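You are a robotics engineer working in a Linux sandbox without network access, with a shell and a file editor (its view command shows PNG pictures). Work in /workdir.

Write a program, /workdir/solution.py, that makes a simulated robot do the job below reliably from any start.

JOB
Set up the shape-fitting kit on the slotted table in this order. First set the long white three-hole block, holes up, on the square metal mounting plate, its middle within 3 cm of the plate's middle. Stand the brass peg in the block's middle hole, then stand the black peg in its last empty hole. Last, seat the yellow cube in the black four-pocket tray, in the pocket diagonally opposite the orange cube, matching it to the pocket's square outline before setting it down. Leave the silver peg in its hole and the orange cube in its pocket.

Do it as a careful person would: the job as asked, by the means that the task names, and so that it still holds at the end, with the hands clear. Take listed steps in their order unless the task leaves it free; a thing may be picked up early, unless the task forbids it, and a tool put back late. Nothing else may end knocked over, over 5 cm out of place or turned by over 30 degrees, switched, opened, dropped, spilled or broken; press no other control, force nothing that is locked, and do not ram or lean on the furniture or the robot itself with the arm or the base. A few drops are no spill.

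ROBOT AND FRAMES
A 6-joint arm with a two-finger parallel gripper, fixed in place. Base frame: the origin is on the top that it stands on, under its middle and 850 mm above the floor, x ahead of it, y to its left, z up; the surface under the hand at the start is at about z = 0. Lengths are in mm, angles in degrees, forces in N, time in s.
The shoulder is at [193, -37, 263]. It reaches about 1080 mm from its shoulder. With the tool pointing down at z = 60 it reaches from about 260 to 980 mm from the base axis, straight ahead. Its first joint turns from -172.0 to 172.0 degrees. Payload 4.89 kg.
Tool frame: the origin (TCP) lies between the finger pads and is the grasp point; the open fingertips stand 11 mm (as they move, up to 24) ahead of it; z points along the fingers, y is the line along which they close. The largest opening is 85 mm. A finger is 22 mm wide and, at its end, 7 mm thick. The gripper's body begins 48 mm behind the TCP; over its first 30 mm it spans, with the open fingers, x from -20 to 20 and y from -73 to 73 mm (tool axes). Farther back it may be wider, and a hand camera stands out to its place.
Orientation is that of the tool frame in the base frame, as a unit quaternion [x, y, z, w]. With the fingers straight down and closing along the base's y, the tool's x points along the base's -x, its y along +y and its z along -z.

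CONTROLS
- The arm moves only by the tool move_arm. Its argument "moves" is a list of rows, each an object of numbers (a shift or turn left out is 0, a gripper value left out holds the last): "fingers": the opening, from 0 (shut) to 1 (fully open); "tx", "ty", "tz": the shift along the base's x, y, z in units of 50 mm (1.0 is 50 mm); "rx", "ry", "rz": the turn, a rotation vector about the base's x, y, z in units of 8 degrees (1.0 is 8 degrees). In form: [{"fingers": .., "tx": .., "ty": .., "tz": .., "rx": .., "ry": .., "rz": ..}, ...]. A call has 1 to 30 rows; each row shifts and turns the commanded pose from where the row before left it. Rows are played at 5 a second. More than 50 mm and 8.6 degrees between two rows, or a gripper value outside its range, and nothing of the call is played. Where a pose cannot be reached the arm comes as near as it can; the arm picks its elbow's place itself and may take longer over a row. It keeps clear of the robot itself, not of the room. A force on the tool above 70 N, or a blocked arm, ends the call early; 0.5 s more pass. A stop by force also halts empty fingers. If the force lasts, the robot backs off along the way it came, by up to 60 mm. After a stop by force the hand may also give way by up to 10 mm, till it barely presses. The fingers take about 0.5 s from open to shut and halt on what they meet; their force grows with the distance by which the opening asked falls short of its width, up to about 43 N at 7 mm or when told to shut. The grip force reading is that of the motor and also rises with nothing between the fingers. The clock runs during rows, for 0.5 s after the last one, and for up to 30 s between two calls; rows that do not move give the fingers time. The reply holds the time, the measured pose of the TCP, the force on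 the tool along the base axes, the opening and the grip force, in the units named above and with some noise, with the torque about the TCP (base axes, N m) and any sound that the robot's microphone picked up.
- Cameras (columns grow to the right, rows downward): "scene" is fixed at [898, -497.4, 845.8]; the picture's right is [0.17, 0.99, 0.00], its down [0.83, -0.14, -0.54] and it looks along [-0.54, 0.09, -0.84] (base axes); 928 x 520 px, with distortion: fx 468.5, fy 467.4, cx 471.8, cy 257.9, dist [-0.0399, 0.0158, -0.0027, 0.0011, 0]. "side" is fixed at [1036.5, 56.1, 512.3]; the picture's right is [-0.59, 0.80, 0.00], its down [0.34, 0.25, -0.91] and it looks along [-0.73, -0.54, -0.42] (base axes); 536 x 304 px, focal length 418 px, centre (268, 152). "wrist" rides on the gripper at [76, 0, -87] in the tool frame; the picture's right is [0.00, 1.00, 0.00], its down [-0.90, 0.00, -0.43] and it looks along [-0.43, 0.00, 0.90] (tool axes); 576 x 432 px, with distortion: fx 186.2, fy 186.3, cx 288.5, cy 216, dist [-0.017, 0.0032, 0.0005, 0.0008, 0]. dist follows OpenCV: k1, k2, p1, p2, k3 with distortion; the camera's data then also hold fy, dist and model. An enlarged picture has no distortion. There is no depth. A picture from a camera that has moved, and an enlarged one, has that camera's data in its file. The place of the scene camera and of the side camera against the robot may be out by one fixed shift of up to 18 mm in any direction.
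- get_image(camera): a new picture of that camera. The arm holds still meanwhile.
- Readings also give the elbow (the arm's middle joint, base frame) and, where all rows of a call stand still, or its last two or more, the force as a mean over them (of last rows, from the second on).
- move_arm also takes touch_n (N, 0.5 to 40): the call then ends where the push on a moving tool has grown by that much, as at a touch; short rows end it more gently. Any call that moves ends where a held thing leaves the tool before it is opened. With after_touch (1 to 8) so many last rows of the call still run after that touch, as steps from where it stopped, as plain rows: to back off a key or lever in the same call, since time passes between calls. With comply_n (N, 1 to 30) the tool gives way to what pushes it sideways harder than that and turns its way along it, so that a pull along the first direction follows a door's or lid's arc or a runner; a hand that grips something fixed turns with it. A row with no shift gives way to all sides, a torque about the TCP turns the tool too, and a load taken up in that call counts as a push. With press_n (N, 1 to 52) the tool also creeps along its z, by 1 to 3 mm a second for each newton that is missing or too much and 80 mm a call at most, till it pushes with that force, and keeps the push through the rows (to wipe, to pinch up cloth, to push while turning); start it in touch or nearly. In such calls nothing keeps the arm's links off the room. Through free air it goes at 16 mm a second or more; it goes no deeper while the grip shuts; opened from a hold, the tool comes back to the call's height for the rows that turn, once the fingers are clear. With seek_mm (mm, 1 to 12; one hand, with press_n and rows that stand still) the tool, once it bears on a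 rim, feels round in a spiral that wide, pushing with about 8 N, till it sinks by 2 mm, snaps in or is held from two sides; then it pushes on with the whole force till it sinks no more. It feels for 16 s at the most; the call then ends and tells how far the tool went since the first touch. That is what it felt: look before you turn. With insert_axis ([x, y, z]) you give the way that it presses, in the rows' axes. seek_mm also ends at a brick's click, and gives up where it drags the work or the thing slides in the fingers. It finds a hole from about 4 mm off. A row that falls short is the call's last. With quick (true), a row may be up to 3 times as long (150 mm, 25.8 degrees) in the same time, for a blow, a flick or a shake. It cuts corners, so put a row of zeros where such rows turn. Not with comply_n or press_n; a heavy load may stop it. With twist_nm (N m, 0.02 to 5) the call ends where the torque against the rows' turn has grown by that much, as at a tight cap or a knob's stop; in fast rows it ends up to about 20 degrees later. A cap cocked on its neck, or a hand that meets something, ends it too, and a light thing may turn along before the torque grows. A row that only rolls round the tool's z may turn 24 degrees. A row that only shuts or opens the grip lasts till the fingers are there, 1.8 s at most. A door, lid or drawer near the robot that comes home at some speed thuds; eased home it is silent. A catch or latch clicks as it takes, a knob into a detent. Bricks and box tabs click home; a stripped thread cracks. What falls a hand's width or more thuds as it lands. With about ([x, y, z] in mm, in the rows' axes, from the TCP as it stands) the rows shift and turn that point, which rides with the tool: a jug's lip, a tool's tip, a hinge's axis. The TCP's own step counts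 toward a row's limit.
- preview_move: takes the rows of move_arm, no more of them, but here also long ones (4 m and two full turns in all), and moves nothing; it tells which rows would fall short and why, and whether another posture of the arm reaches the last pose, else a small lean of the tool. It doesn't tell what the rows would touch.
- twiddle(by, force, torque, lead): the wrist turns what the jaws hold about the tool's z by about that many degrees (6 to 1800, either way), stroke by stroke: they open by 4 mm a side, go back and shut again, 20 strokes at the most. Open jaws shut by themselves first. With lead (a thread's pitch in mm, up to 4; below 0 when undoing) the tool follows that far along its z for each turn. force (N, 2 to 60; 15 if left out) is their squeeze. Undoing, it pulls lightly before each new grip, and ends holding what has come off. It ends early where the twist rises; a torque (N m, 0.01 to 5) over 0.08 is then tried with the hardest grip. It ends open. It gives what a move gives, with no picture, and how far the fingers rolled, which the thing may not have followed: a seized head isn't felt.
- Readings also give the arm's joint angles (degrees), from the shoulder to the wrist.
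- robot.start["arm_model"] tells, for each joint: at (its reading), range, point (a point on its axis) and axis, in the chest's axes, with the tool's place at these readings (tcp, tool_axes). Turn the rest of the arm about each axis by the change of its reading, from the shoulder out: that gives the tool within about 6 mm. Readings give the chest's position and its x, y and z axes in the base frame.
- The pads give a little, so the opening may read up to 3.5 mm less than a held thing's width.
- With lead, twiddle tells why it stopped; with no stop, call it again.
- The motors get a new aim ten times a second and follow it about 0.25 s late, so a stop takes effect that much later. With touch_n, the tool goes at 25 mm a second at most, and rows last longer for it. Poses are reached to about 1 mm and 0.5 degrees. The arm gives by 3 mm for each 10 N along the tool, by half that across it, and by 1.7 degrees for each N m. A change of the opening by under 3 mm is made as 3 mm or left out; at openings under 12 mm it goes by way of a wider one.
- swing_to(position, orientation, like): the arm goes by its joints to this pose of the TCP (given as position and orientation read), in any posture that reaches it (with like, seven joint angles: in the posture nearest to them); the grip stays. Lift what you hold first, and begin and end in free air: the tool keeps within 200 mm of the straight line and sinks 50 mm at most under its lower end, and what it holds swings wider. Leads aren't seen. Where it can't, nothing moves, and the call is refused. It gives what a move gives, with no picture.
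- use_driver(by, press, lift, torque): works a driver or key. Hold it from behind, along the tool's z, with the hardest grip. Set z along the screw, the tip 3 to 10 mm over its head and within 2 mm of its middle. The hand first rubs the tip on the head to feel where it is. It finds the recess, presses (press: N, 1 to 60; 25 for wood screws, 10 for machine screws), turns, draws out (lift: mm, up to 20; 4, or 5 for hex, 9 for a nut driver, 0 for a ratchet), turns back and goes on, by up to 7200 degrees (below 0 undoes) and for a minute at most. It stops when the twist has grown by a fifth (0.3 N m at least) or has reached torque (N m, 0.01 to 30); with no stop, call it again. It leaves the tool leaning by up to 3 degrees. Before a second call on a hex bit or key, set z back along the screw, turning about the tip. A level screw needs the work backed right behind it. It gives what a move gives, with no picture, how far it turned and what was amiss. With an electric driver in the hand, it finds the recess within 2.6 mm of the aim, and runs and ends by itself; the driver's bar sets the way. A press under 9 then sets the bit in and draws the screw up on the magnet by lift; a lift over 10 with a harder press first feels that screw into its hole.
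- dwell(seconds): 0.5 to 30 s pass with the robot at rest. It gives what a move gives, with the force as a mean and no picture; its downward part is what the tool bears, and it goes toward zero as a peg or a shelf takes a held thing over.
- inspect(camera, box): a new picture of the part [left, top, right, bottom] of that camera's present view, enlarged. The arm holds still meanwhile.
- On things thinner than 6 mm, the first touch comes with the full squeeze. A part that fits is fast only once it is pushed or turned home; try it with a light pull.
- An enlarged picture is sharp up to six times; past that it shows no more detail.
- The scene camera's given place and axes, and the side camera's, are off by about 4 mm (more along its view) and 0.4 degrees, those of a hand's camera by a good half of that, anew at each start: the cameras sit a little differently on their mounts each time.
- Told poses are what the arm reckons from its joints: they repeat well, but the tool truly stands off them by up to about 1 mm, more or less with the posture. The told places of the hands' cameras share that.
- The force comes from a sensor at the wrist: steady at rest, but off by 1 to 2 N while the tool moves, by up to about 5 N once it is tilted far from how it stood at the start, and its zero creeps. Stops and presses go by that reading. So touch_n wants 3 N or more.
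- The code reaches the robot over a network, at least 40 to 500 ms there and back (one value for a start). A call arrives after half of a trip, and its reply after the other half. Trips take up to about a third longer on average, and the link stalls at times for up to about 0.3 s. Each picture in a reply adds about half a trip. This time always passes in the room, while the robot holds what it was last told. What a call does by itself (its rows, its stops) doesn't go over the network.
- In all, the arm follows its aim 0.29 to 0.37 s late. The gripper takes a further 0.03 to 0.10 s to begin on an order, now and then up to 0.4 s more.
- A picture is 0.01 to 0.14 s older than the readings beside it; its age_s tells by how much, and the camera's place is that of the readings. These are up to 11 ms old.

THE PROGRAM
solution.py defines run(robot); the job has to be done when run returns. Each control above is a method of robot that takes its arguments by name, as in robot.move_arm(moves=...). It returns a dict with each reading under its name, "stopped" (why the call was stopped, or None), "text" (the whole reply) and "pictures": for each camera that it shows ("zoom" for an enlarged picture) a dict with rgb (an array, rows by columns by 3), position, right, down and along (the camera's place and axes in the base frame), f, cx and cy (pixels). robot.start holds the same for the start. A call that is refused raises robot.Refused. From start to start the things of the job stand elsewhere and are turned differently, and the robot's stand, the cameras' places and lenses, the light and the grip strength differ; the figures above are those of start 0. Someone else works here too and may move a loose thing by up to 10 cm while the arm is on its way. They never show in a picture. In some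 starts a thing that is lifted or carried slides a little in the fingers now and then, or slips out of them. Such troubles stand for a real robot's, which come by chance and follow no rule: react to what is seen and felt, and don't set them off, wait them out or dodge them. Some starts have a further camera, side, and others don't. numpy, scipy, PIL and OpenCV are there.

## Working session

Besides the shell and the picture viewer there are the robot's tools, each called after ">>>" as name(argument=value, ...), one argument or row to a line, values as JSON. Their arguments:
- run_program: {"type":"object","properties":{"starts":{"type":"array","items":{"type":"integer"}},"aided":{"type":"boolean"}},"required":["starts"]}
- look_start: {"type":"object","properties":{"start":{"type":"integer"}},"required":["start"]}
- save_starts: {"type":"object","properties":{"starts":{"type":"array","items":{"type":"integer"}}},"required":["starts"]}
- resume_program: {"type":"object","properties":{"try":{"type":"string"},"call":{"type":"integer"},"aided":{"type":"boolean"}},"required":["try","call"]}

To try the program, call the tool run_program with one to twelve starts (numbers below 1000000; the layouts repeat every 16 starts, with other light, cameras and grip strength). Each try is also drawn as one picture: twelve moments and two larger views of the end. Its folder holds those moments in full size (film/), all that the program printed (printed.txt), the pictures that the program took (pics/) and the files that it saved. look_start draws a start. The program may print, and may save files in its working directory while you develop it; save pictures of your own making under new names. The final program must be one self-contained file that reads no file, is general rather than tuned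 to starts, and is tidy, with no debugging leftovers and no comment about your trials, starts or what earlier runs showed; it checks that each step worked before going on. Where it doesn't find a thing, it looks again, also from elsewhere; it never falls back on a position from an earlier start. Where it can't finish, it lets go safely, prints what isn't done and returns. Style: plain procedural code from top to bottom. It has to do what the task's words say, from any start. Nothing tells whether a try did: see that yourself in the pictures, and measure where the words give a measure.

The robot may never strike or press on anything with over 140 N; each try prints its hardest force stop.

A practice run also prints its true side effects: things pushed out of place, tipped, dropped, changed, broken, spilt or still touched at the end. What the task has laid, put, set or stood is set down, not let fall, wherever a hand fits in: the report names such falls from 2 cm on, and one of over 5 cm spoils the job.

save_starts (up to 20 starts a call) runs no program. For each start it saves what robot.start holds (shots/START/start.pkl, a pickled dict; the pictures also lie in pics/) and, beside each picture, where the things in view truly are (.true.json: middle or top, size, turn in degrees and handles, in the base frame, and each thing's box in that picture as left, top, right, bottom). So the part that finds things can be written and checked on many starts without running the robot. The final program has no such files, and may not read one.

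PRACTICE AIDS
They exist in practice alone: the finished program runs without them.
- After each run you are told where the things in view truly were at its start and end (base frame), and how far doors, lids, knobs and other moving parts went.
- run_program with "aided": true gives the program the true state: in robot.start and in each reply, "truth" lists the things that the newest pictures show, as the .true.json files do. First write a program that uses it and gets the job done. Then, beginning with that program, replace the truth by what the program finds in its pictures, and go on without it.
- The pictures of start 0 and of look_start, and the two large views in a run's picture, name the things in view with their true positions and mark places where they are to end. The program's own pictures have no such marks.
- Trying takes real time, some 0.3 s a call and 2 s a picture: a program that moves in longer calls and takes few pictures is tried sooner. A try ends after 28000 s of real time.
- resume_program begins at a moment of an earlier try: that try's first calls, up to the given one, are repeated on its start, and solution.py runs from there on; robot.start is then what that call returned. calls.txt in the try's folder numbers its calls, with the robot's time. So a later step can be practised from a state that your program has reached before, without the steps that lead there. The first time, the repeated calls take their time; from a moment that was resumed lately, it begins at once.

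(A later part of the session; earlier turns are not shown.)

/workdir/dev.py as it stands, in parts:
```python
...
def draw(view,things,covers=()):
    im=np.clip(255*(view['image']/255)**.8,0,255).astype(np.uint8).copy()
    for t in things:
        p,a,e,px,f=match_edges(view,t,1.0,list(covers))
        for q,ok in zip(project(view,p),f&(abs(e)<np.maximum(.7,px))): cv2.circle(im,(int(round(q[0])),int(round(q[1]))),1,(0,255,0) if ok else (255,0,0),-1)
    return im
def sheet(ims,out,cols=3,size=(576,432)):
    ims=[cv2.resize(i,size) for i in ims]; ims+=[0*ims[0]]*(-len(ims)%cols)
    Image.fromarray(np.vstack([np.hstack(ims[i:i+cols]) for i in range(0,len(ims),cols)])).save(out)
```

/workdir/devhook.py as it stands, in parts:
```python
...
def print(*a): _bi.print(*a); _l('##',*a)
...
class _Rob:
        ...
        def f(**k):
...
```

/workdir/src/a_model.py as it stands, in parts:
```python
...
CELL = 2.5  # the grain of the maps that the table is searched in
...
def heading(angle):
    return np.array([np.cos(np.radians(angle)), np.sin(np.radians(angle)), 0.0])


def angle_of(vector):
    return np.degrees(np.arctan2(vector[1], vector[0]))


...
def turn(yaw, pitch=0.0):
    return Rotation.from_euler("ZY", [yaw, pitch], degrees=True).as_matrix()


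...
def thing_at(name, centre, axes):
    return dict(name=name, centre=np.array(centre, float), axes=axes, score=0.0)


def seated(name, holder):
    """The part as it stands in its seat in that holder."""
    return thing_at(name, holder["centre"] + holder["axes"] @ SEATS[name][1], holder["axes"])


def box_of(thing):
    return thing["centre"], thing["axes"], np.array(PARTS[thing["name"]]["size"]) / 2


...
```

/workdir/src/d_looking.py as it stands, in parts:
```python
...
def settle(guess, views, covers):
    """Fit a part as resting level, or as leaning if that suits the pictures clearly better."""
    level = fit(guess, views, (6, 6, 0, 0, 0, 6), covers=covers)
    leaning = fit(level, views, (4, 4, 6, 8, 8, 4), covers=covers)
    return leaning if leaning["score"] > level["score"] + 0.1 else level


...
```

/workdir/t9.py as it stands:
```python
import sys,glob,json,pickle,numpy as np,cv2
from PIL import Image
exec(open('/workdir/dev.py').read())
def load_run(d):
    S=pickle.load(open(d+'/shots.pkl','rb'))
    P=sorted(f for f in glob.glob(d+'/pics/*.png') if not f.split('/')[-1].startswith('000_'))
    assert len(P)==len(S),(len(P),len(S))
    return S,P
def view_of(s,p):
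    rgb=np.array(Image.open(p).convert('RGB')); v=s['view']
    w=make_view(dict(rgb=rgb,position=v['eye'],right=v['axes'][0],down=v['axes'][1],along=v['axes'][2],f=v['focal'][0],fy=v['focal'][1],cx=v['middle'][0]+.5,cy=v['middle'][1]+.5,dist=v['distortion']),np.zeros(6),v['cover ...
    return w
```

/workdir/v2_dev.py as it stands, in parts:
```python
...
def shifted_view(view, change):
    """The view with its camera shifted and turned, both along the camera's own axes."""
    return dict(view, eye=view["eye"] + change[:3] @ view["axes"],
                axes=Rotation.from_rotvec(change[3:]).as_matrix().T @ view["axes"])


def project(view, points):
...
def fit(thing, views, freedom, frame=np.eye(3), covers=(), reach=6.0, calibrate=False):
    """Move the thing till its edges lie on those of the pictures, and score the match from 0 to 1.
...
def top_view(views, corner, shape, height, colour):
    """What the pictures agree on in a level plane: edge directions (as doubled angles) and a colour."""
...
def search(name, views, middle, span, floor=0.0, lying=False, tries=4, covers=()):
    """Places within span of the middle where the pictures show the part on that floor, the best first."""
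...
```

```bash
cd /workdir && grep -E "confirm.*(peg|cube)|Trouble|##|SHORT|heard|@@|held thing|lower True" runs/010_start1002/log.txt | sed -n 6,200p | cut -c1-125 | sed -e 's/stopped in row.*//' | head -90
```

```text
  273 @@ belief moved brass peg [-25.   41.1   0. ]
  281 ## Trouble: the brass peg is not where it was.
  298 confirm #50 False brass peg [702.3 305.   30. ] y2 up1.00 s0.00 ERR [-22.7  40.    0. ] tilt0 
  320 confirm #56 True brass peg [724.4 264.7  30. ] y0 up1.00 s0.90 ERR [-0.6 -0.3  0. ] tilt0 
  339 @@ belief moved block [22.6 21.1  0. ]
  370    stop [515.9, 153.1, 260.6] [0.3, 0.3, 0.4] 
  370    heard thud
  372 ## Trouble: the brass peg slipped out of the fingers.
  412 confirm #74 False brass peg [519.1 150.3  30. ] y17 up1.00 s0.00 ERR [-57.9  31.3  20. ] tilt90 
  443 confirm #80 True brass peg [575.9 118.5  10. ] y-39 up-0.00 s0.85 ERR [-1.1 -0.5  0. ] tilt90 
  479  lower True [656.2  67.9  49.8 -20.2  45.5] [0.1, 0.4, -0.2]
  502 confirm #88 False brass peg [667.   65.1  30. ] y160 up1.00 s0.17 ERR [ 18.  -16.9  20. ] tilt90 
  533 confirm #94 True brass peg [649.   81.7  10. ] y-40 up-0.00 s0.80 ERR [ 0.  -0.3  0. ] tilt90 
  570  lower True [648.   75.4  49.8 -20.3  45.1] [-0.4, 0.4, -0.3]
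  593 confirm #102 False brass peg [666.3  66.6  30. ] y160 up1.00 s0.22 ERR [-18.7  16.6  20. ] tilt90 
  620 confirm #108 True brass peg [684.   50.   10.9] y86 up0.00 s0.81 ERR [-1.   0.   0.9] tilt90 
  649    stop [667.8, 55.8, 132.7] [0.4, 0.4, -0.8] 
  649    heard thud
  652 ## Trouble: the brass peg slipped out of the fingers.
  670 confirm #115 False brass peg [684.9  50.6  30. ] y160 up1.00 s0.21 ERR [-1.1  0.6 20. ] tilt90 
  695 confirm #121 True brass peg [685.8  50.3  10. ] y143 up0.00 s0.75 ERR [-0.2  0.3  0. ] tilt90 
  730  lower True [686.   44.5  49.6 -20.1  44.8] [-0.1, 0.1, 0.2]
  754 confirm #129 False brass peg [704.7  36.4  30. ] y160 up1.00 s0.18 ERR [-21.3  19.4  20. ] tilt90 
  781 confirm #135 True brass peg [725.7  18.4   5.1] y149 up0.10 s0.60 ERR [-0.3  1.4 -4.9] tilt90 
  781 ## Trouble: no way was found to take hold of the brass peg.
  798 confirm #139 True brass peg [724.4  17.3  11.5] y-174 up0.02 s0.78 ERR [-1.6  0.3  1.5] tilt90 
  842  lower True [694.5  31.5  51.7  -0.3  44.5] [-0.6, 0.5, 0.3]
  863 confirm #147 False brass peg [706.9  38.5  32.4] y-0 up1.00 s0.18 ERR [ 15.9 -16.5  22.4] tilt90 
  893 confirm #153 True brass peg [690.9  55.1  10. ] y133 up0.00 s0.80 ERR [-0.1  0.1  0. ] tilt90 
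  930  lower True [678.3  57.9  50.1 -19.7  45.4] [0.0, 0.0, -0.1]
  953 confirm #161 True brass peg [694.3  51.9  30. ] y161 up1.00 s0.84 ERR [-0.7 -0.1 -0. ] tilt180 
  972    stop [694.0, 51.6, 99.0] [1.1, 0.5, 0.2] 
  974 ## Trouble: the brass peg slipped out of the fingers.
  991 confirm #167 False brass peg [693.3  56.7  27.4] y-180 up0.99 s0.21 ERR [  3.3 -25.3  17.4] tilt90 
 1018 confirm #173 True brass peg [689.8  82.2  10. ] y-85 up-0.00 s0.89 ERR [-0.2  0.2  0. ] tilt90 
 1046    stop [684.7, 64.6, 132.1] [0.9, -0.1, 0.5] 
 1049 ## Trouble: the brass peg slipped out of the fingers.
 1068 confirm #180 False brass peg [683.8  67.6  30. ] y126 up1.00 s0.00 ERR [-58.2  93.6  20. ] tilt90 
 1094 confirm #186 True brass peg [741.9 -26.4  10. ] y126 up0.00 s0.75 ERR [-0.1 -0.4 -0. ] tilt90 
 1116    stop [751.7, -42.5, 71.3] [-1.2, 1.2, 0.6] 
 1119 ## Trouble: the brass peg slipped out of the fingers.
 1140 confirm #192 False brass peg [741.7 -29.9  30. ] y122 up1.00 s0.19 ERR [-3.3  2.1 20. ] tilt90 
 1164 confirm #198 True brass peg [744.2 -32.1  10. ] y109 up0.00 s0.72 ERR [-0.8 -0.1 -0. ] tilt90 
 1200  lower True [727.5 -25.5  50.8 -20.2  45. ] [0.5, 0.4, -1.0]
 1224 confirm #206 True brass peg [745.  -32.4  30. ] y160 up1.00 s0.85 ERR [-1.  -0.4  0. ] tilt180 
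 1264  lower True [ 399.6   93.7   74.6 -135.9   -0.9] [0.6, 0.0, -0.7]
 1282 ## The brass peg is in place.
 1292 confirm #216 True black peg [ 957.3 -107.3   30. ] y-0 up1.00 s0.89 ERR [-0.7 -0.3  0. ] tilt0 
 1292 @@ belief moved black peg [ 44.4 -21.3   0. ]
 1305 ## Trouble: the black peg is not where it was.
 1332 confirm #221 False black peg [1003.3 -132.4   30. ] y-6 up1.00 s0.04 ERR [ 45.3 -25.4   0. ] tilt0 
 1353 confirm #227 True black peg [ 957.3 -107.3   30. ] y-0 up1.00 s0.96 ERR [-0.7 -0.3  0. ] tilt0 
 1380    stop [925.7, -77.8, 127.8] [1.2, -0.6, -0.4] 
 1383 ## Trouble: the black peg slipped out of the fingers.
 1402 confirm #234 False black peg [925.  -78.5  30. ] y-105 up1.00 s0.06 ERR [-23.   21.5   0. ] tilt0 
 1426 confirm #240 True black peg [ 947.  -100.2   30. ] y-0 up1.00 s0.98 ERR [-1.  -0.2  0. ] tilt0 
 1452    stop [878.6, -38.3, 128.7] [1.3, -1.3, -0.4] 
 1455 ## Trouble: the black peg slipped out of the fingers.
 1474 confirm #247 False black peg [882.2 -41.4  30. ] y-123 up1.00 s0.16 ERR [  9.2 -19.4  20. ] tilt90 
 1496 confirm #253 True black peg [873.  -22.7  10. ] y133 up0.00 s0.83 ERR [-0.  -0.7  0. ] tilt90 
 1540 confirm #259 True black peg [854.6 -39.6  10. ] y133 up0.00 s0.76 ERR [-0.4 -0.6  0. ] tilt90 
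 1576    stop [729.3, -6.1, 131.7] [-0.3, 0.9, -0.2] 
 1578 ## Trouble: the black peg slipped out of the fingers.
 1596 confirm #266 False black peg [739.7   2.9  30. ] y24 up1.00 s0.07 ERR [  8.7 -51.1  20. ] tilt90 
 1620 confirm #272 True black peg [730.1  54.3  10. ] y-101 up-0.00 s0.90 ERR [-0.9  0.3 -0. ] tilt90 
 1646    stop [732.4, 74.1, 131.3] [3.2, -2.4, -2.6] 
 1648 ## Trouble: the black peg slipped out of the fingers.
 1668 confirm #279 False black peg [732.   48.8  27. ] y80 up0.99 s0.18 ERR [-27.   -6.2  17. ] tilt90 
 1692 confirm #285 True black peg [758.5  54.4  10. ] y-38 up-0.00 s0.82 ERR [-0.5 -0.6  0. ] tilt90 
 1724    stop [711.7, 63.5, 131.2] [1.9, -0.9, -0.8] 
 1724    heard thud
 1727 ## Trouble: the black peg slipped out of the fingers.
 1746 confirm #292 False black peg [712.2  57.   30. ] y105 up1.00 s0.06 ERR [ -40.8 -266.    20. ] tilt90 
 1773 confirm #298 False black peg [591.8 -86.7  -0.5] y-131 up-0.01 s0.52 ERR [-161.2 -409.7  -10.5] tilt90 
 1779 confirm #300 False black peg [ 564.6 -114.1   -1. ] y-137 up-0.01 s0.48 ERR [-188.4 -437.1  -11. ] tilt90 
 1786 confirm #302 False black peg [ 683.5 -152.7   28. ] y-143 up-0.00 s0.38 ERR [ -69.5 -475.7   18. ] tilt90 
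 1793 confirm #304 False black peg [ 573.9 -146.8   28. ] y-42 up-0.00 s0.38 ERR [-179.1 -469.8   18. ] tilt90 
 1938 confirm #334 True black peg [752.3 322.7  10. ] y-22 up-0.00 s0.83 ERR [-0.7 -0.3  0. ] tilt90 
 1981  lower True [721.3 318.8  50.2  40.1  44.8] [-2.8, 1.0, 1.8]
 2003 confirm #342 True black peg [734.2 330.   30. ] y40 up1.00 s0.93 ERR [-0.8  0.   0. ] tilt180 
 2043  lower True [ 430.9  125.6   74.  -135.6   -0.6] [0.3, -0.1, 0.3]
 2061 ## The black peg is in place.
 2080 confirm #354 True yellow cube [ 517.4 -562.3   25. ] y5 up1.00 s0.85 ERR [-0.6 -0.3  0. ] tilt0 
 2080 @@ belief moved yellow cube [46. -3.  0.]
 2088 ## Trouble: the yellow cube is not where it was.
 2108 confirm #359 False yellow cube [ 566.4 -558.8   25. ] y5 up1.00 s0.03 ERR [48.4  3.2  0. ] tilt0 
 2128 confirm #365 True yellow cube [ 517.4 -562.4   25. ] y5 up1.00 s0.85 ERR [-0.6 -0.4  0. ] tilt0 
 2147 @@ belief moved tray [17.7  0.3  0. ]
 2215  lower True [634.3 -97.9  48.7 -45.4  -0.9] [-0.3, -0.3, 0.5]
 2228 ## The yellow cube is in place.
```

```bash
cd /workdir && awk '$1>=443 && $1<=480 || $1>=533 && $1<=571 || $1>=900 && $1<=931' runs/010_start1002/log.txt | grep -v search | cut -c1-150; python - <<'EOF'
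exec(open('/workdir/t9.py').read())
S,P=load_run('/workdir/runs/010_start1002')
ims=[]
for s,p in zip(S,P):
    if s['n'] in (83,84,85,87,134,135): ims.append(draw(view_of(s,p),[]))
sheet(ims,'/workdir/pics/f.png',3,(400,300))
EOF
```

```text
  443 confirm #80 True brass peg [575.9 118.5  10. ] y-39 up-0.00 s0.85 ERR [-1.1 -0.5  0. ] tilt90 
  443  pose [591.4 106.3  27.1 -38.2 -45. ] 20.1
  453  again #81 brass peg [575.7 118.3  10. ] y-38 up-0.00 s0.99 ERR [-1.3 -0.7  0. ] tilt90
  459  lower False [591.5 106.   27.  -38.4 -44.7] [0.6, 0.9, 1.1]
  459  again #82 brass peg [575.4 118.9  10. ] y-39 up-0.00 s0.99 ERR [-1.6 -0.1  0. ] tilt90
  464  grip #83 [ 2.1 -0.2 27.8] tilt 45.3 brass peg [574.3 119.1  53.9] y160 up0.00 s0.95 ERR [-1.7  1.1 -1.1] tilt90 F 34.8
  464  pose [ 410.7  106.1   70.7 -135.5   45.4] 1.2
  464  pose [655.2  68.1  50.7 -20.   45.4] 18.7
  464  route z132
  473  grip #84 [ 2.5 -0.1 26.5] tilt 45.6 brass peg [670.5  62.3 110.9] y160 up1.00 s0.97 ERR [-0.5  0.3 -0.1] tilt180 F 35.0
  479    stop [656.2, 67.9, 49.8] [0.1, 0.4, -0.2] stopped in row 14: the force on the tool changed by as much as was ask
  479  lower True [656.2  67.9  49.8 -20.2  45.5] [0.1, 0.4, -0.2]
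  533 confirm #94 True brass peg [649.   81.7  10. ] y-40 up-0.00 s0.80 ERR [ 0.  -0.3  0. ] tilt90 
  533  pose [663.9  68.6  27.1 -41.4 -45. ] 55.5
  544  again #95 brass peg [648.6  81.9  10. ] y-41 up-0.00 s1.00 ERR [-0.4 -0.1 -0. ] tilt90
  550  lower False [663.7  69.   27.3 -41.9 -45.1] [1.0, 0.4, 1.6]
  550  again #96 brass peg [648.5  82.3  10. ] y-39 up-0.00 s0.96 ERR [-0.5  0.3 -0. ] tilt90
  556  grip #97 [ 2.4 -0.4 26.4] tilt 45.0 brass peg [648.1  82.4  54.9] y-156 up0.00 s1.00 ERR [-0.9  0.4  0.9] tilt90 F 34.7
  556  pose [ 411.1  106.2   70.3 -135.4   44.9] 0.6
  556  pose [647.2  75.   50.3 -20.   44.9] 15.8
  556  route z132
  564  grip #98 [ 2.  -0.3 26.4] tilt 45.2 brass peg [663.6  69.1 111.7] y160 up1.00 s0.97 ERR [-0.4  0.1 -0.3] tilt1 F 35.1
  570    stop [648.0, 75.4, 49.8] [-0.4, 0.4, -0.3] stopped in row 13: the force on the tool changed by as much as was ask
  570  lower True [648.   75.4  49.8 -20.3  45.1] [-0.4, 0.4, -0.3]
  903  again #154 brass peg [690.5  55.2  10. ] y133 up0.00 s1.00 ERR [-0.5  0.2  0. ] tilt90
  910  lower False [704.7  40.6  27.1 -45.3 -45.2] [0.0, 0.7, 1.2]
  910  again #155 brass peg [690.6  55.4  10. ] y134 up0.00 s0.99 ERR [-0.4  0.4  0. ] tilt90
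  914  grip #156 [ 2.4 -0.5 26. ] tilt 45.3 brass peg [689.5  55.2  55.3] y-77 up-0.01 s1.00 ERR [-0.5  0.2  1.3] tilt90 F 34.4
  914  pose [ 411.2  106.2   70.5 -135.4   45. ] 0.8
  914  pose [677.7  57.8  50.5 -20.   45. ] 29.7
  914  route z132
  923  grip #157 [ 2.1 -0.3 26.5] tilt 45.2 brass peg [694.3  51.3 112. ] y160 up1.00 s0.95 ERR [-0.7  0.3  0. ] tilt180 F 34.7
  930    stop [678.3, 57.9, 50.1] [0.0, 0.0, -0.1] stopped in row 13: the force on the tool changed by as much as was ask
  930  lower True [678.3  57.9  50.1 -19.7  45.4] [0.0, 0.0, -0.1]
```

View /workdir/pics/f.png

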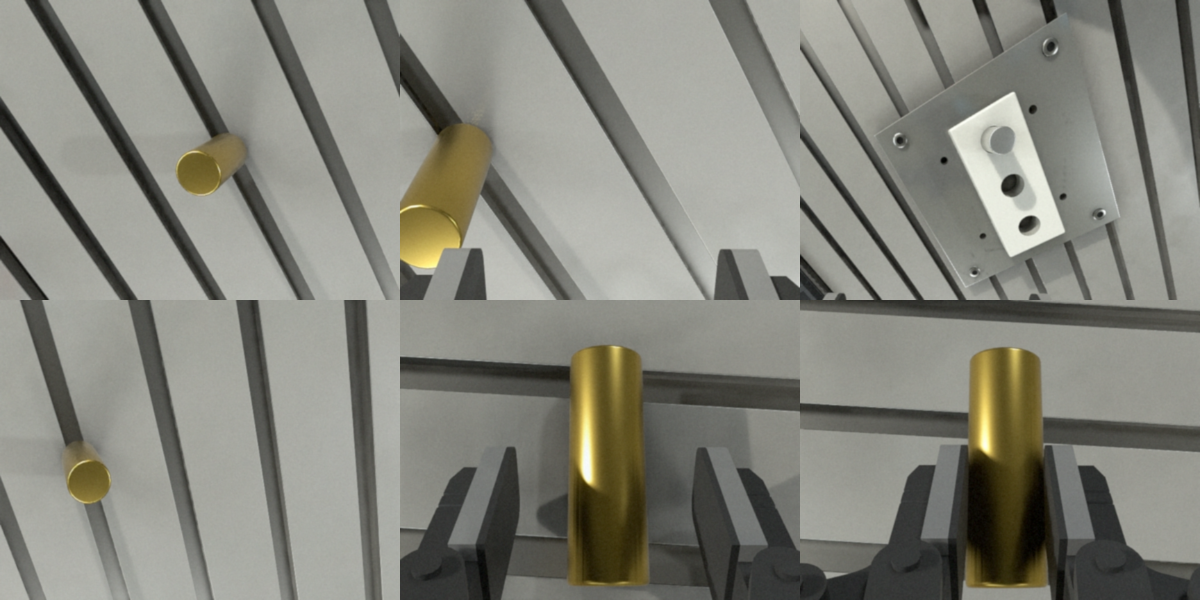

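```bash
cd /workdir && sed -i "s/if not f.split('\/')\[-1\].startswith('000_'))/if not f.split('\/')[-1].startswith('000_')); P.sort(key=lambda f:int(f.split('\/')[-1].split('_')[0]))/" t9.py && python - <<'EOF'
exec(open('/workdir/t9.py').read())
S,P=load_run('/workdir/runs/010_start1002')
ims=[]
for s,p in zip(S,P):
    if s['n'] in (84,87,101,128,146,160,134,135,205):
        v=view_of(s,p); im=draw(v,[]); t=s['things']['brass peg']
        c=t['centre']*(1,1,0)
        if s['n']==84: c=np.array([671,62.5,0])
        for a in range(0,360,10): cv2.circle(im,tuple(project(v,c+10*heading(a)).round().astype(int).tolist()),2,(255,0,0),-1)
        cv2.putText(im,str(s['n']),(10,40),0,1.3,(0,0,255),3); ims.append(im)
        print(s['n'],s['truth']['brass peg']['c'],s['truth']['brass peg']['tilt'],end='; ')
sheet(ims,'/workdir/pics/f.png',3,(400,300))
EOF
```

```text
84 [671.  62. 111.] 180; 87 [649.  82.  10.] 90; 101 [685.  50.  10.] 90; 128 [726.  17.  10.] 90; 134 [726.  17.  10.] 90; 135 [726.  17.  10.] 90; 146 [691.  55.  10.] 90; 160 [695.  52.  30.] 180; 205 [746. -32.  30.] 180; 
```

View /workdir/pics/f.png

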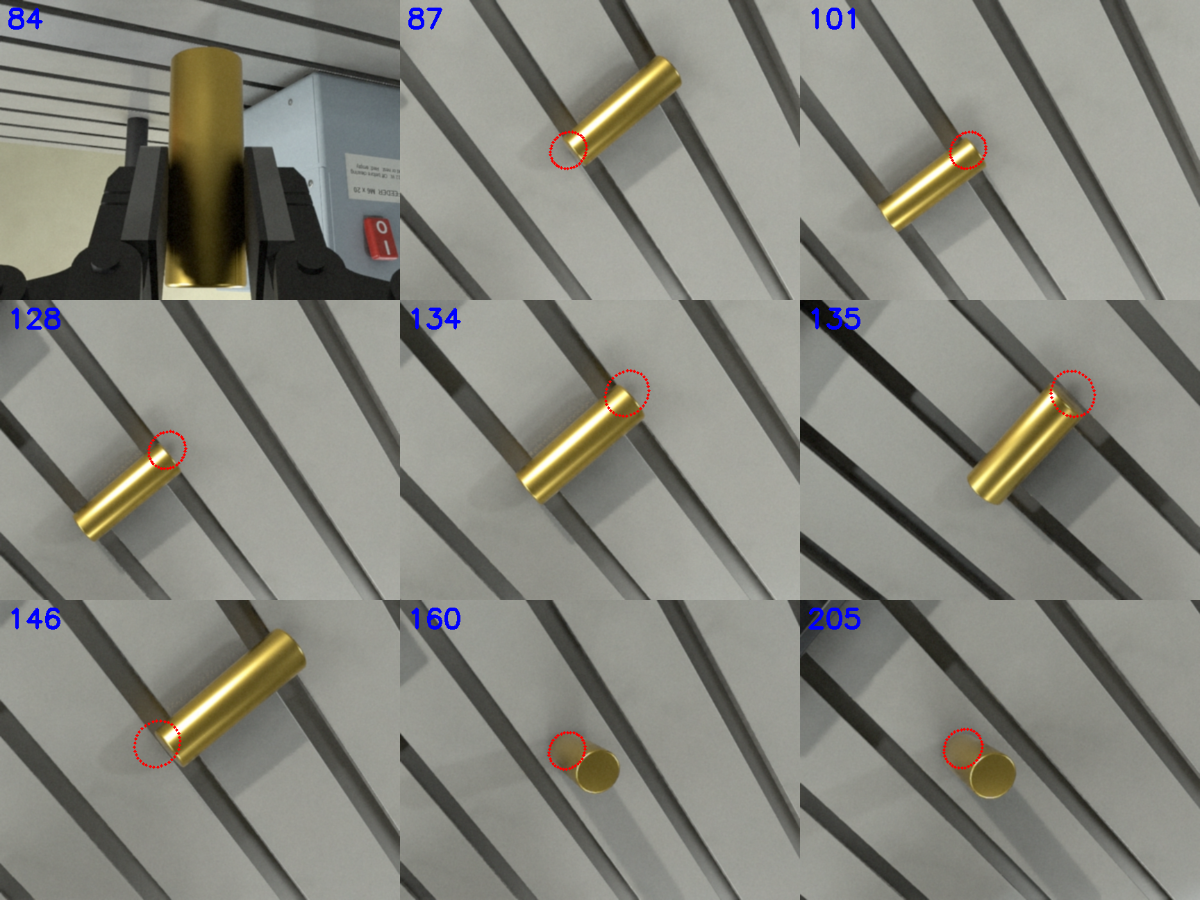

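```bash
cd /workdir
python - <<'EOF'
import glob,re,numpy as np
first={'block':[],'tray':[]}; later={'block':[],'tray':[]}; conf={}
for f in sorted(glob.glob('/workdir/runs/00[789]*/log.txt')+glob.glob('/workdir/runs/010*/log.txt')):
    new=False; held=None
    for l in open(f):
        if ' route ' in l: new=True
        m=re.search(r' grip #.*tilt \S+ (\w+)',l)
        if m: held=m[1]
        m=re.search(r' line (None|\[.*?\]) (block|tray) .* s(\d\.\d\d) ERR \[(.*?)\]',l)
        if m and held!='block':
            e=np.linalg.norm(np.array(m[4].split(),float)[:2])
            if e>3: print('moved',f[-18:-8],m[2],m[3],round(e))
            else: (first if new else later)[m[2]].append(float(m[3]))
            new=False
        m=re.search(r'confirm #\d+ (True|False) ([a-z ]+) \[.* s(\d\.\d\d) ERR \[(.*?)\]',l)
        if m: conf.setdefault((m[2],np.linalg.norm(np.array(m[4].split(),float))<3.5),[]).append(float(m[3]))
for k in first: print(k,'first',sorted(first[k])[:8],'later',sorted(later[k])[:8])
for k in sorted(conf): print(k,len(conf[k]),sorted(conf[k])[:6] if k[1] else sorted(conf[k])[-6:])
EOF
grep -E "confirm|##|@@|held thing" runs/010_start2002/log.txt | cut -c1-135 | sed -e 's/stopped in row.*//' | grep -v "True block.*si0" | head -40
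```

```text
moved _start1000 block 0.34 35
moved _start1000 tray 0.12 38
moved _start1002 block 0.16 31
moved _start1002 tray 0.17 17
block first [0.87, 0.87, 0.88, 0.88, 0.88, 0.88, 0.9, 0.92] later [0.65, 0.67, 0.71, 0.72, 0.72, 0.72, 0.72, 0.74]
tray first [0.93, 0.94, 0.95, 0.95, 0.95, 0.95, 0.95, 0.96] later [0.45, 0.5, 0.72, 0.78, 0.78, 0.8, 0.81, 0.81]
('black peg', np.False_) 18 [0.18, 0.29, 0.38, 0.38, 0.48, 0.52]
('black peg', np.True_) 41 [0.74, 0.76, 0.8, 0.82, 0.83, 0.83]
('block', np.False_) 7 [0.06, 0.07, 0.12, 0.13, 0.24, 0.32]
('block', np.True_) 168 [0.75, 0.75, 0.77, 0.8, 0.81, 0.82]
('brass peg', np.False_) 16 [0.21, 0.21, 0.22, 0.51, 0.56, 0.6]
('brass peg', np.True_) 43 [0.72, 0.75, 0.75, 0.78, 0.78, 0.8]
('tray', np.False_) 2 [0.02, 0.19]
('tray', np.True_) 50 [0.54, 0.59, 0.65, 0.69, 0.7, 0.7]
('yellow cube', np.False_) 2 [0.03, 0.05]
('yellow cube', np.True_) 25 [0.79, 0.85, 0.85, 0.88, 0.88, 0.89]
  171 @@ drop at [ 354.5 -243.7  111.2    0.2    0. ]
  179 ## Trouble: the block slipped out of the fingers.
  187 confirm #32 False block [ 366.4 -240.9   20.5] y-4 up0.99 s0.24 ERR [ 0.4 -3.9 -6.5] tilt10 bl0.27 si0.15 si0.10
  259 ## The block is in place.
  266 confirm #47 True brass peg [ 600.6 -325.6   30. ] y-0 up1.00 s0.82 ERR [ 0.6 -0.6 -0. ] tilt0 
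  283    stop [600.2, -325.2, 97.4] [-0.7, 0.1, -0.8] 
  285 ## Trouble: the brass peg slipped out of the fingers.
  302 confirm #53 True brass peg [ 600. -325.   30.] y-45 up1.00 s0.94 ERR [ 1. -1.  0.] tilt0 
  328 @@ drop at [ 282.5 -167.9  128.6 -147.4    0.4]
  337 ## Trouble: the brass peg slipped out of the fingers.
  353 confirm #60 True brass peg [ 284.6 -169.    26. ] y-147 up1.00 s0.56 ERR [  1.6  -1.  -49. ] tilt0 
  353 ## Trouble: no way was found to take hold of the brass peg.
  366 confirm #64 False brass peg [ 284.6 -168.7   26. ] y-147 up1.00 s0.51 ERR [  1.6  -0.7 -49. ] tilt0 
  392 confirm #70 True brass peg [ 283.8 -168.5   75. ] y-0 up1.00 s0.81 ERR [ 0.8 -0.5  0. ] tilt0 
  442 ## The brass peg is in place.
  451 confirm #80 True black peg [ 448.5 -649.3   30. ] y0 up1.00 s0.84 ERR [ 0.5 -0.3  0. ] tilt0 
  477    stop [386.4, -231.5, 128.0] [0.1, -0.2, -0.4] 
  480 ## Trouble: the black peg slipped out of the fingers.
  496 confirm #87 False black peg [ 388.3 -228.2   30. ] y-121 up1.00 s0.05 ERR [-14.7  33.8   0. ] tilt0 
  521 confirm #93 True black peg [ 403.9 -263.    30. ] y0 up1.00 s0.95 ERR [ 0.9 -1.   0. ] tilt0 
  571 ## The black peg is in place.
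  579 confirm #103 True tray [ 250.5 -545.7    9. ] y0 up1.00 s0.89 ERR [ 0.5 -0.7 -0. ] tilt0 tr0.76 or0.88 or0.00 or0.00 or0.00
  587 confirm #105 True yellow cube [ 101.2 -863.5   25. ] y25 up1.00 s0.93 ERR [ 0.2 -0.5  0. ] tilt0 
  615 @@ drop at [ 294.  -490.9  116.5  -89.9   -0. ]
  624 ## Trouble: the yellow cube slipped out of the fingers.
  631 confirm #110 True tray [ 250.4 -545.7    9. ] y0 up1.00 s0.82 ERR [ 0.4 -0.7  0. ] tilt0 tr0.69 or0.84 or0.00 or0.03 or0.00
  637 confirm #112 True yellow cube [ 294.6 -490.9   42.9] y-88 up1.00 s0.98 ERR [ 0.6 -0.9 -0.1] tilt0 
  678 confirm #119 True tray [ 250.4 -545.6    9. ] y0 up1.00 s0.78 ERR [ 0.4 -0.6  0. ] tilt0 tr0.49 or0.83 ye1.00 or0.02 ye0.00 or0.0
  678 ## The yellow cube is in place.
  688 ## The kit is set up.
```

```bash
cd /workdir && awk '$1>=760 && $1<=781' runs/010_start1002/log.txt | grep -E "search 0.0 True" | cut -c1-150; python - <<'EOF'
exec(open('/workdir/t9.py').read())
S,P=load_run('/workdir/runs/010_start1002')
vs=[view_of(s,p) for s,p in zip(S,P) if s['n'] in (134,135)]
ims=[]
for d in [(0,0),(3,0),(0,3),(-3,0),(0,-3),(2,-2),(-2,2)]:
    g=thing_at('brass peg',(725+d[0],17+d[1],10),turn(-44,90))
    f=fit(g,vs,(6,6,0,0,0,6)); l=fit(f,vs,(4,4,6,8,8,4))
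    print(d,f['centre'].round(1),round(angle_of(f['axes'][:,2]),1),round(f['score'],2),l['centre'].round(1),round(l['score'],2))
    if d==(0,0): ims=[draw(v,[f]) for v in vs]
sheet(ims,'/workdir/pics/f.png',2)
EOF
```

```text
  766   search 0.0 True brass peg [726.4  19.9  10. ] y-48 up-0.00 s0.33 ERR [0.4 2.9 0. ] tilt90 ['0.85', '0.31', '0.28']
(0, 0) [724.9  16.8  10. ] -44.7 0.81 [724.8  16.9  10.4] 0.81
(3, 0) [724.9  16.8  10. ] -44.8 0.82 [724.8  16.9  10.4] 0.82
(0, 3) [724.9  16.8  10. ] -44.8 0.82 [724.8  16.9  10.4] 0.82
(-3, 0) [724.9  16.8  10. ] -44.8 0.82 [724.8  16.9  10.4] 0.81
(0, -3) [724.9  16.8  10. ] -44.8 0.82 [724.8  16.9  10.4] 0.81
(2, -2) [724.9  16.8  10. ] -44.8 0.82 [724.8  16.9  10.4] 0.81
(-2, 2) [724.9  16.8  10. ] -44.8 0.82 [724.8  16.9  10.4] 0.81
```

View /workdir/pics/f.png

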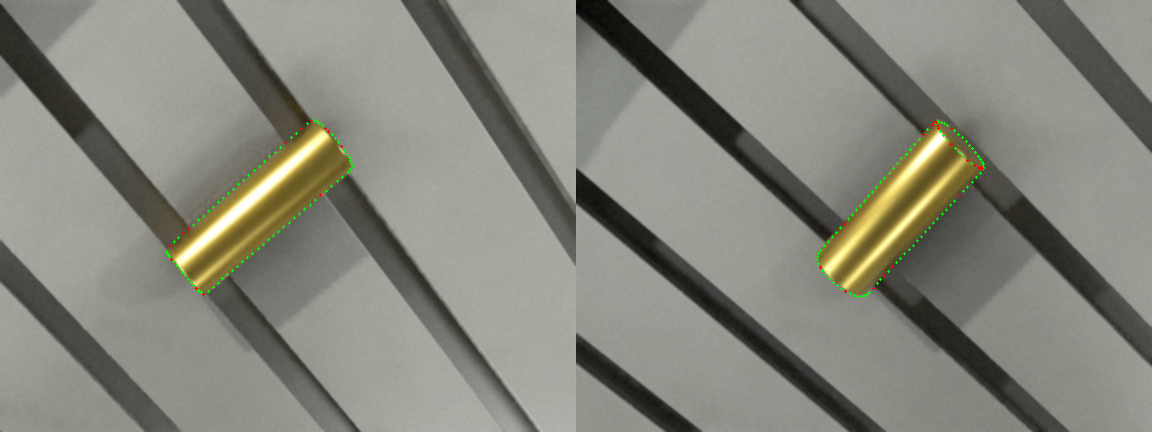

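```bash
cd /workdir && cat > t11.py <<'EOF'
exec(open('/workdir/t9.py').read())
import re
src=open('/workdir/src/d_looking.py').read(); exec(src)
def plain_spots(views, marks):
    corner, shape = marks.min(0), 4 * (1 + (np.ptp(marks, axis=0) / (4 * CELL)).astype(int))
    edges = np.linalg.norm(top_view(views, corner, shape, 0.0, None)[..., :2], axis=-1)
    edges = cv2.dilate(edges, cv2.getStructuringElement(cv2.MORPH_ELLIPSE, (11, 11)))
    among = cv2.fillConvexPoly(np.zeros_like(edges), cv2.convexHull(((marks - corner) / CELL).astype(np.int32)), 1)
    return edges, among
ims=[]
for d in sorted(glob.glob('/workdir/runs/00[89]*'))+['/workdir/runs/010_start1002']:
    S,P=load_run(d)
    n=[i for i,s in enumerate(S) if s['view']['focal'][0]>200][0]
    i=[i for i,s in enumerate(S) if 'block' in s['things']][0]
    vs=[view_of(S[k],P[k]) for k in (i,i+1)]
    b=S[i+2]['things']['block']; o=[]
    for yaw in (0,180):
        w=dict(b,axes=b['axes']@turn(yaw)); p=seated('silver peg',w)
        l=settle(p,vs,[box_of(w)]); t=fit(p,vs,(1,1,0,0,0,0),covers=[box_of(w)],reach=2)
        o.append('%.2f(%.0f) %.2f'%(l['score'],np.linalg.norm(l['centre']-p['centre']),t['score']))
    print(d[-7:],*o,sep=' | ')
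    if d[-7:] in('art1002','start27','start20'):
        line=[l for l in open(d+'/log.txt') if ' calib ' in l][0]
        g=re.findall(r'\[([^\]]*)\]',line); corr=np.r_[np.array(g[2].split(),float),np.radians(np.array(g[3].split(),float)/10)]
        vs=[shifted_view(view_of(s,p),corr) for s,p in zip(S[:n],P[:n])]
        e,a=plain_spots(vs,np.array([t['centre'][:2] for t in S[i]['things'].values()]))
        im=np.dstack([np.clip(e*255,0,255)]*3); im[(a>0)&(e<.2)]=(0,200,0); ims.append(im.astype(np.uint8))
sheet(ims,'/workdir/pics/f.png',3,(380,380))
EOF
OMP_NUM_THREADS=1 python t11.py
```

```text
start10 | 0.68(1) 0.68 | 0.10(1) 0.11
start13 | 0.79(0) 0.78 | 0.52(10) 0.17
_start2 | 0.75(1) 0.77 | 0.22(2) 0.10
_start3 | 0.70(0) 0.70 | 0.46(10) 0.15
_start5 | 0.73(0) 0.73 | 0.30(6) 0.17
_start7 | 0.68(0) 0.68 | 0.31(6) 0.14
start11 | 0.73(1) 0.69 | 0.32(6) 0.17
start17 | 0.82(0) 0.81 | 0.49(10) 0.15
start20 | 0.68(1) 0.69 | 0.23(3) 0.13
start22 | 0.77(0) 0.75 | 0.08(1) 0.07
start24 | 0.70(1) 0.67 | 0.45(10) 0.18
start25 | 0.81(1) 0.83 | 0.11(1) 0.09
start26 | 0.73(0) 0.79 | 0.11(1) 0.09
start27 | 0.66(0) 0.65 | 0.31(6) 0.14
start28 | 0.79(0) 0.79 | 0.07(1) 0.08
start30 | 0.66(1) 0.62 | 0.31(6) 0.15
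start31 | 0.80(0) 0.75 | 0.32(7) 0.18
_start9 | 0.69(0) 0.69 | 0.12(1) 0.11
art1002 | 0.11(4) 0.06 | 0.12(4) 0.05
```

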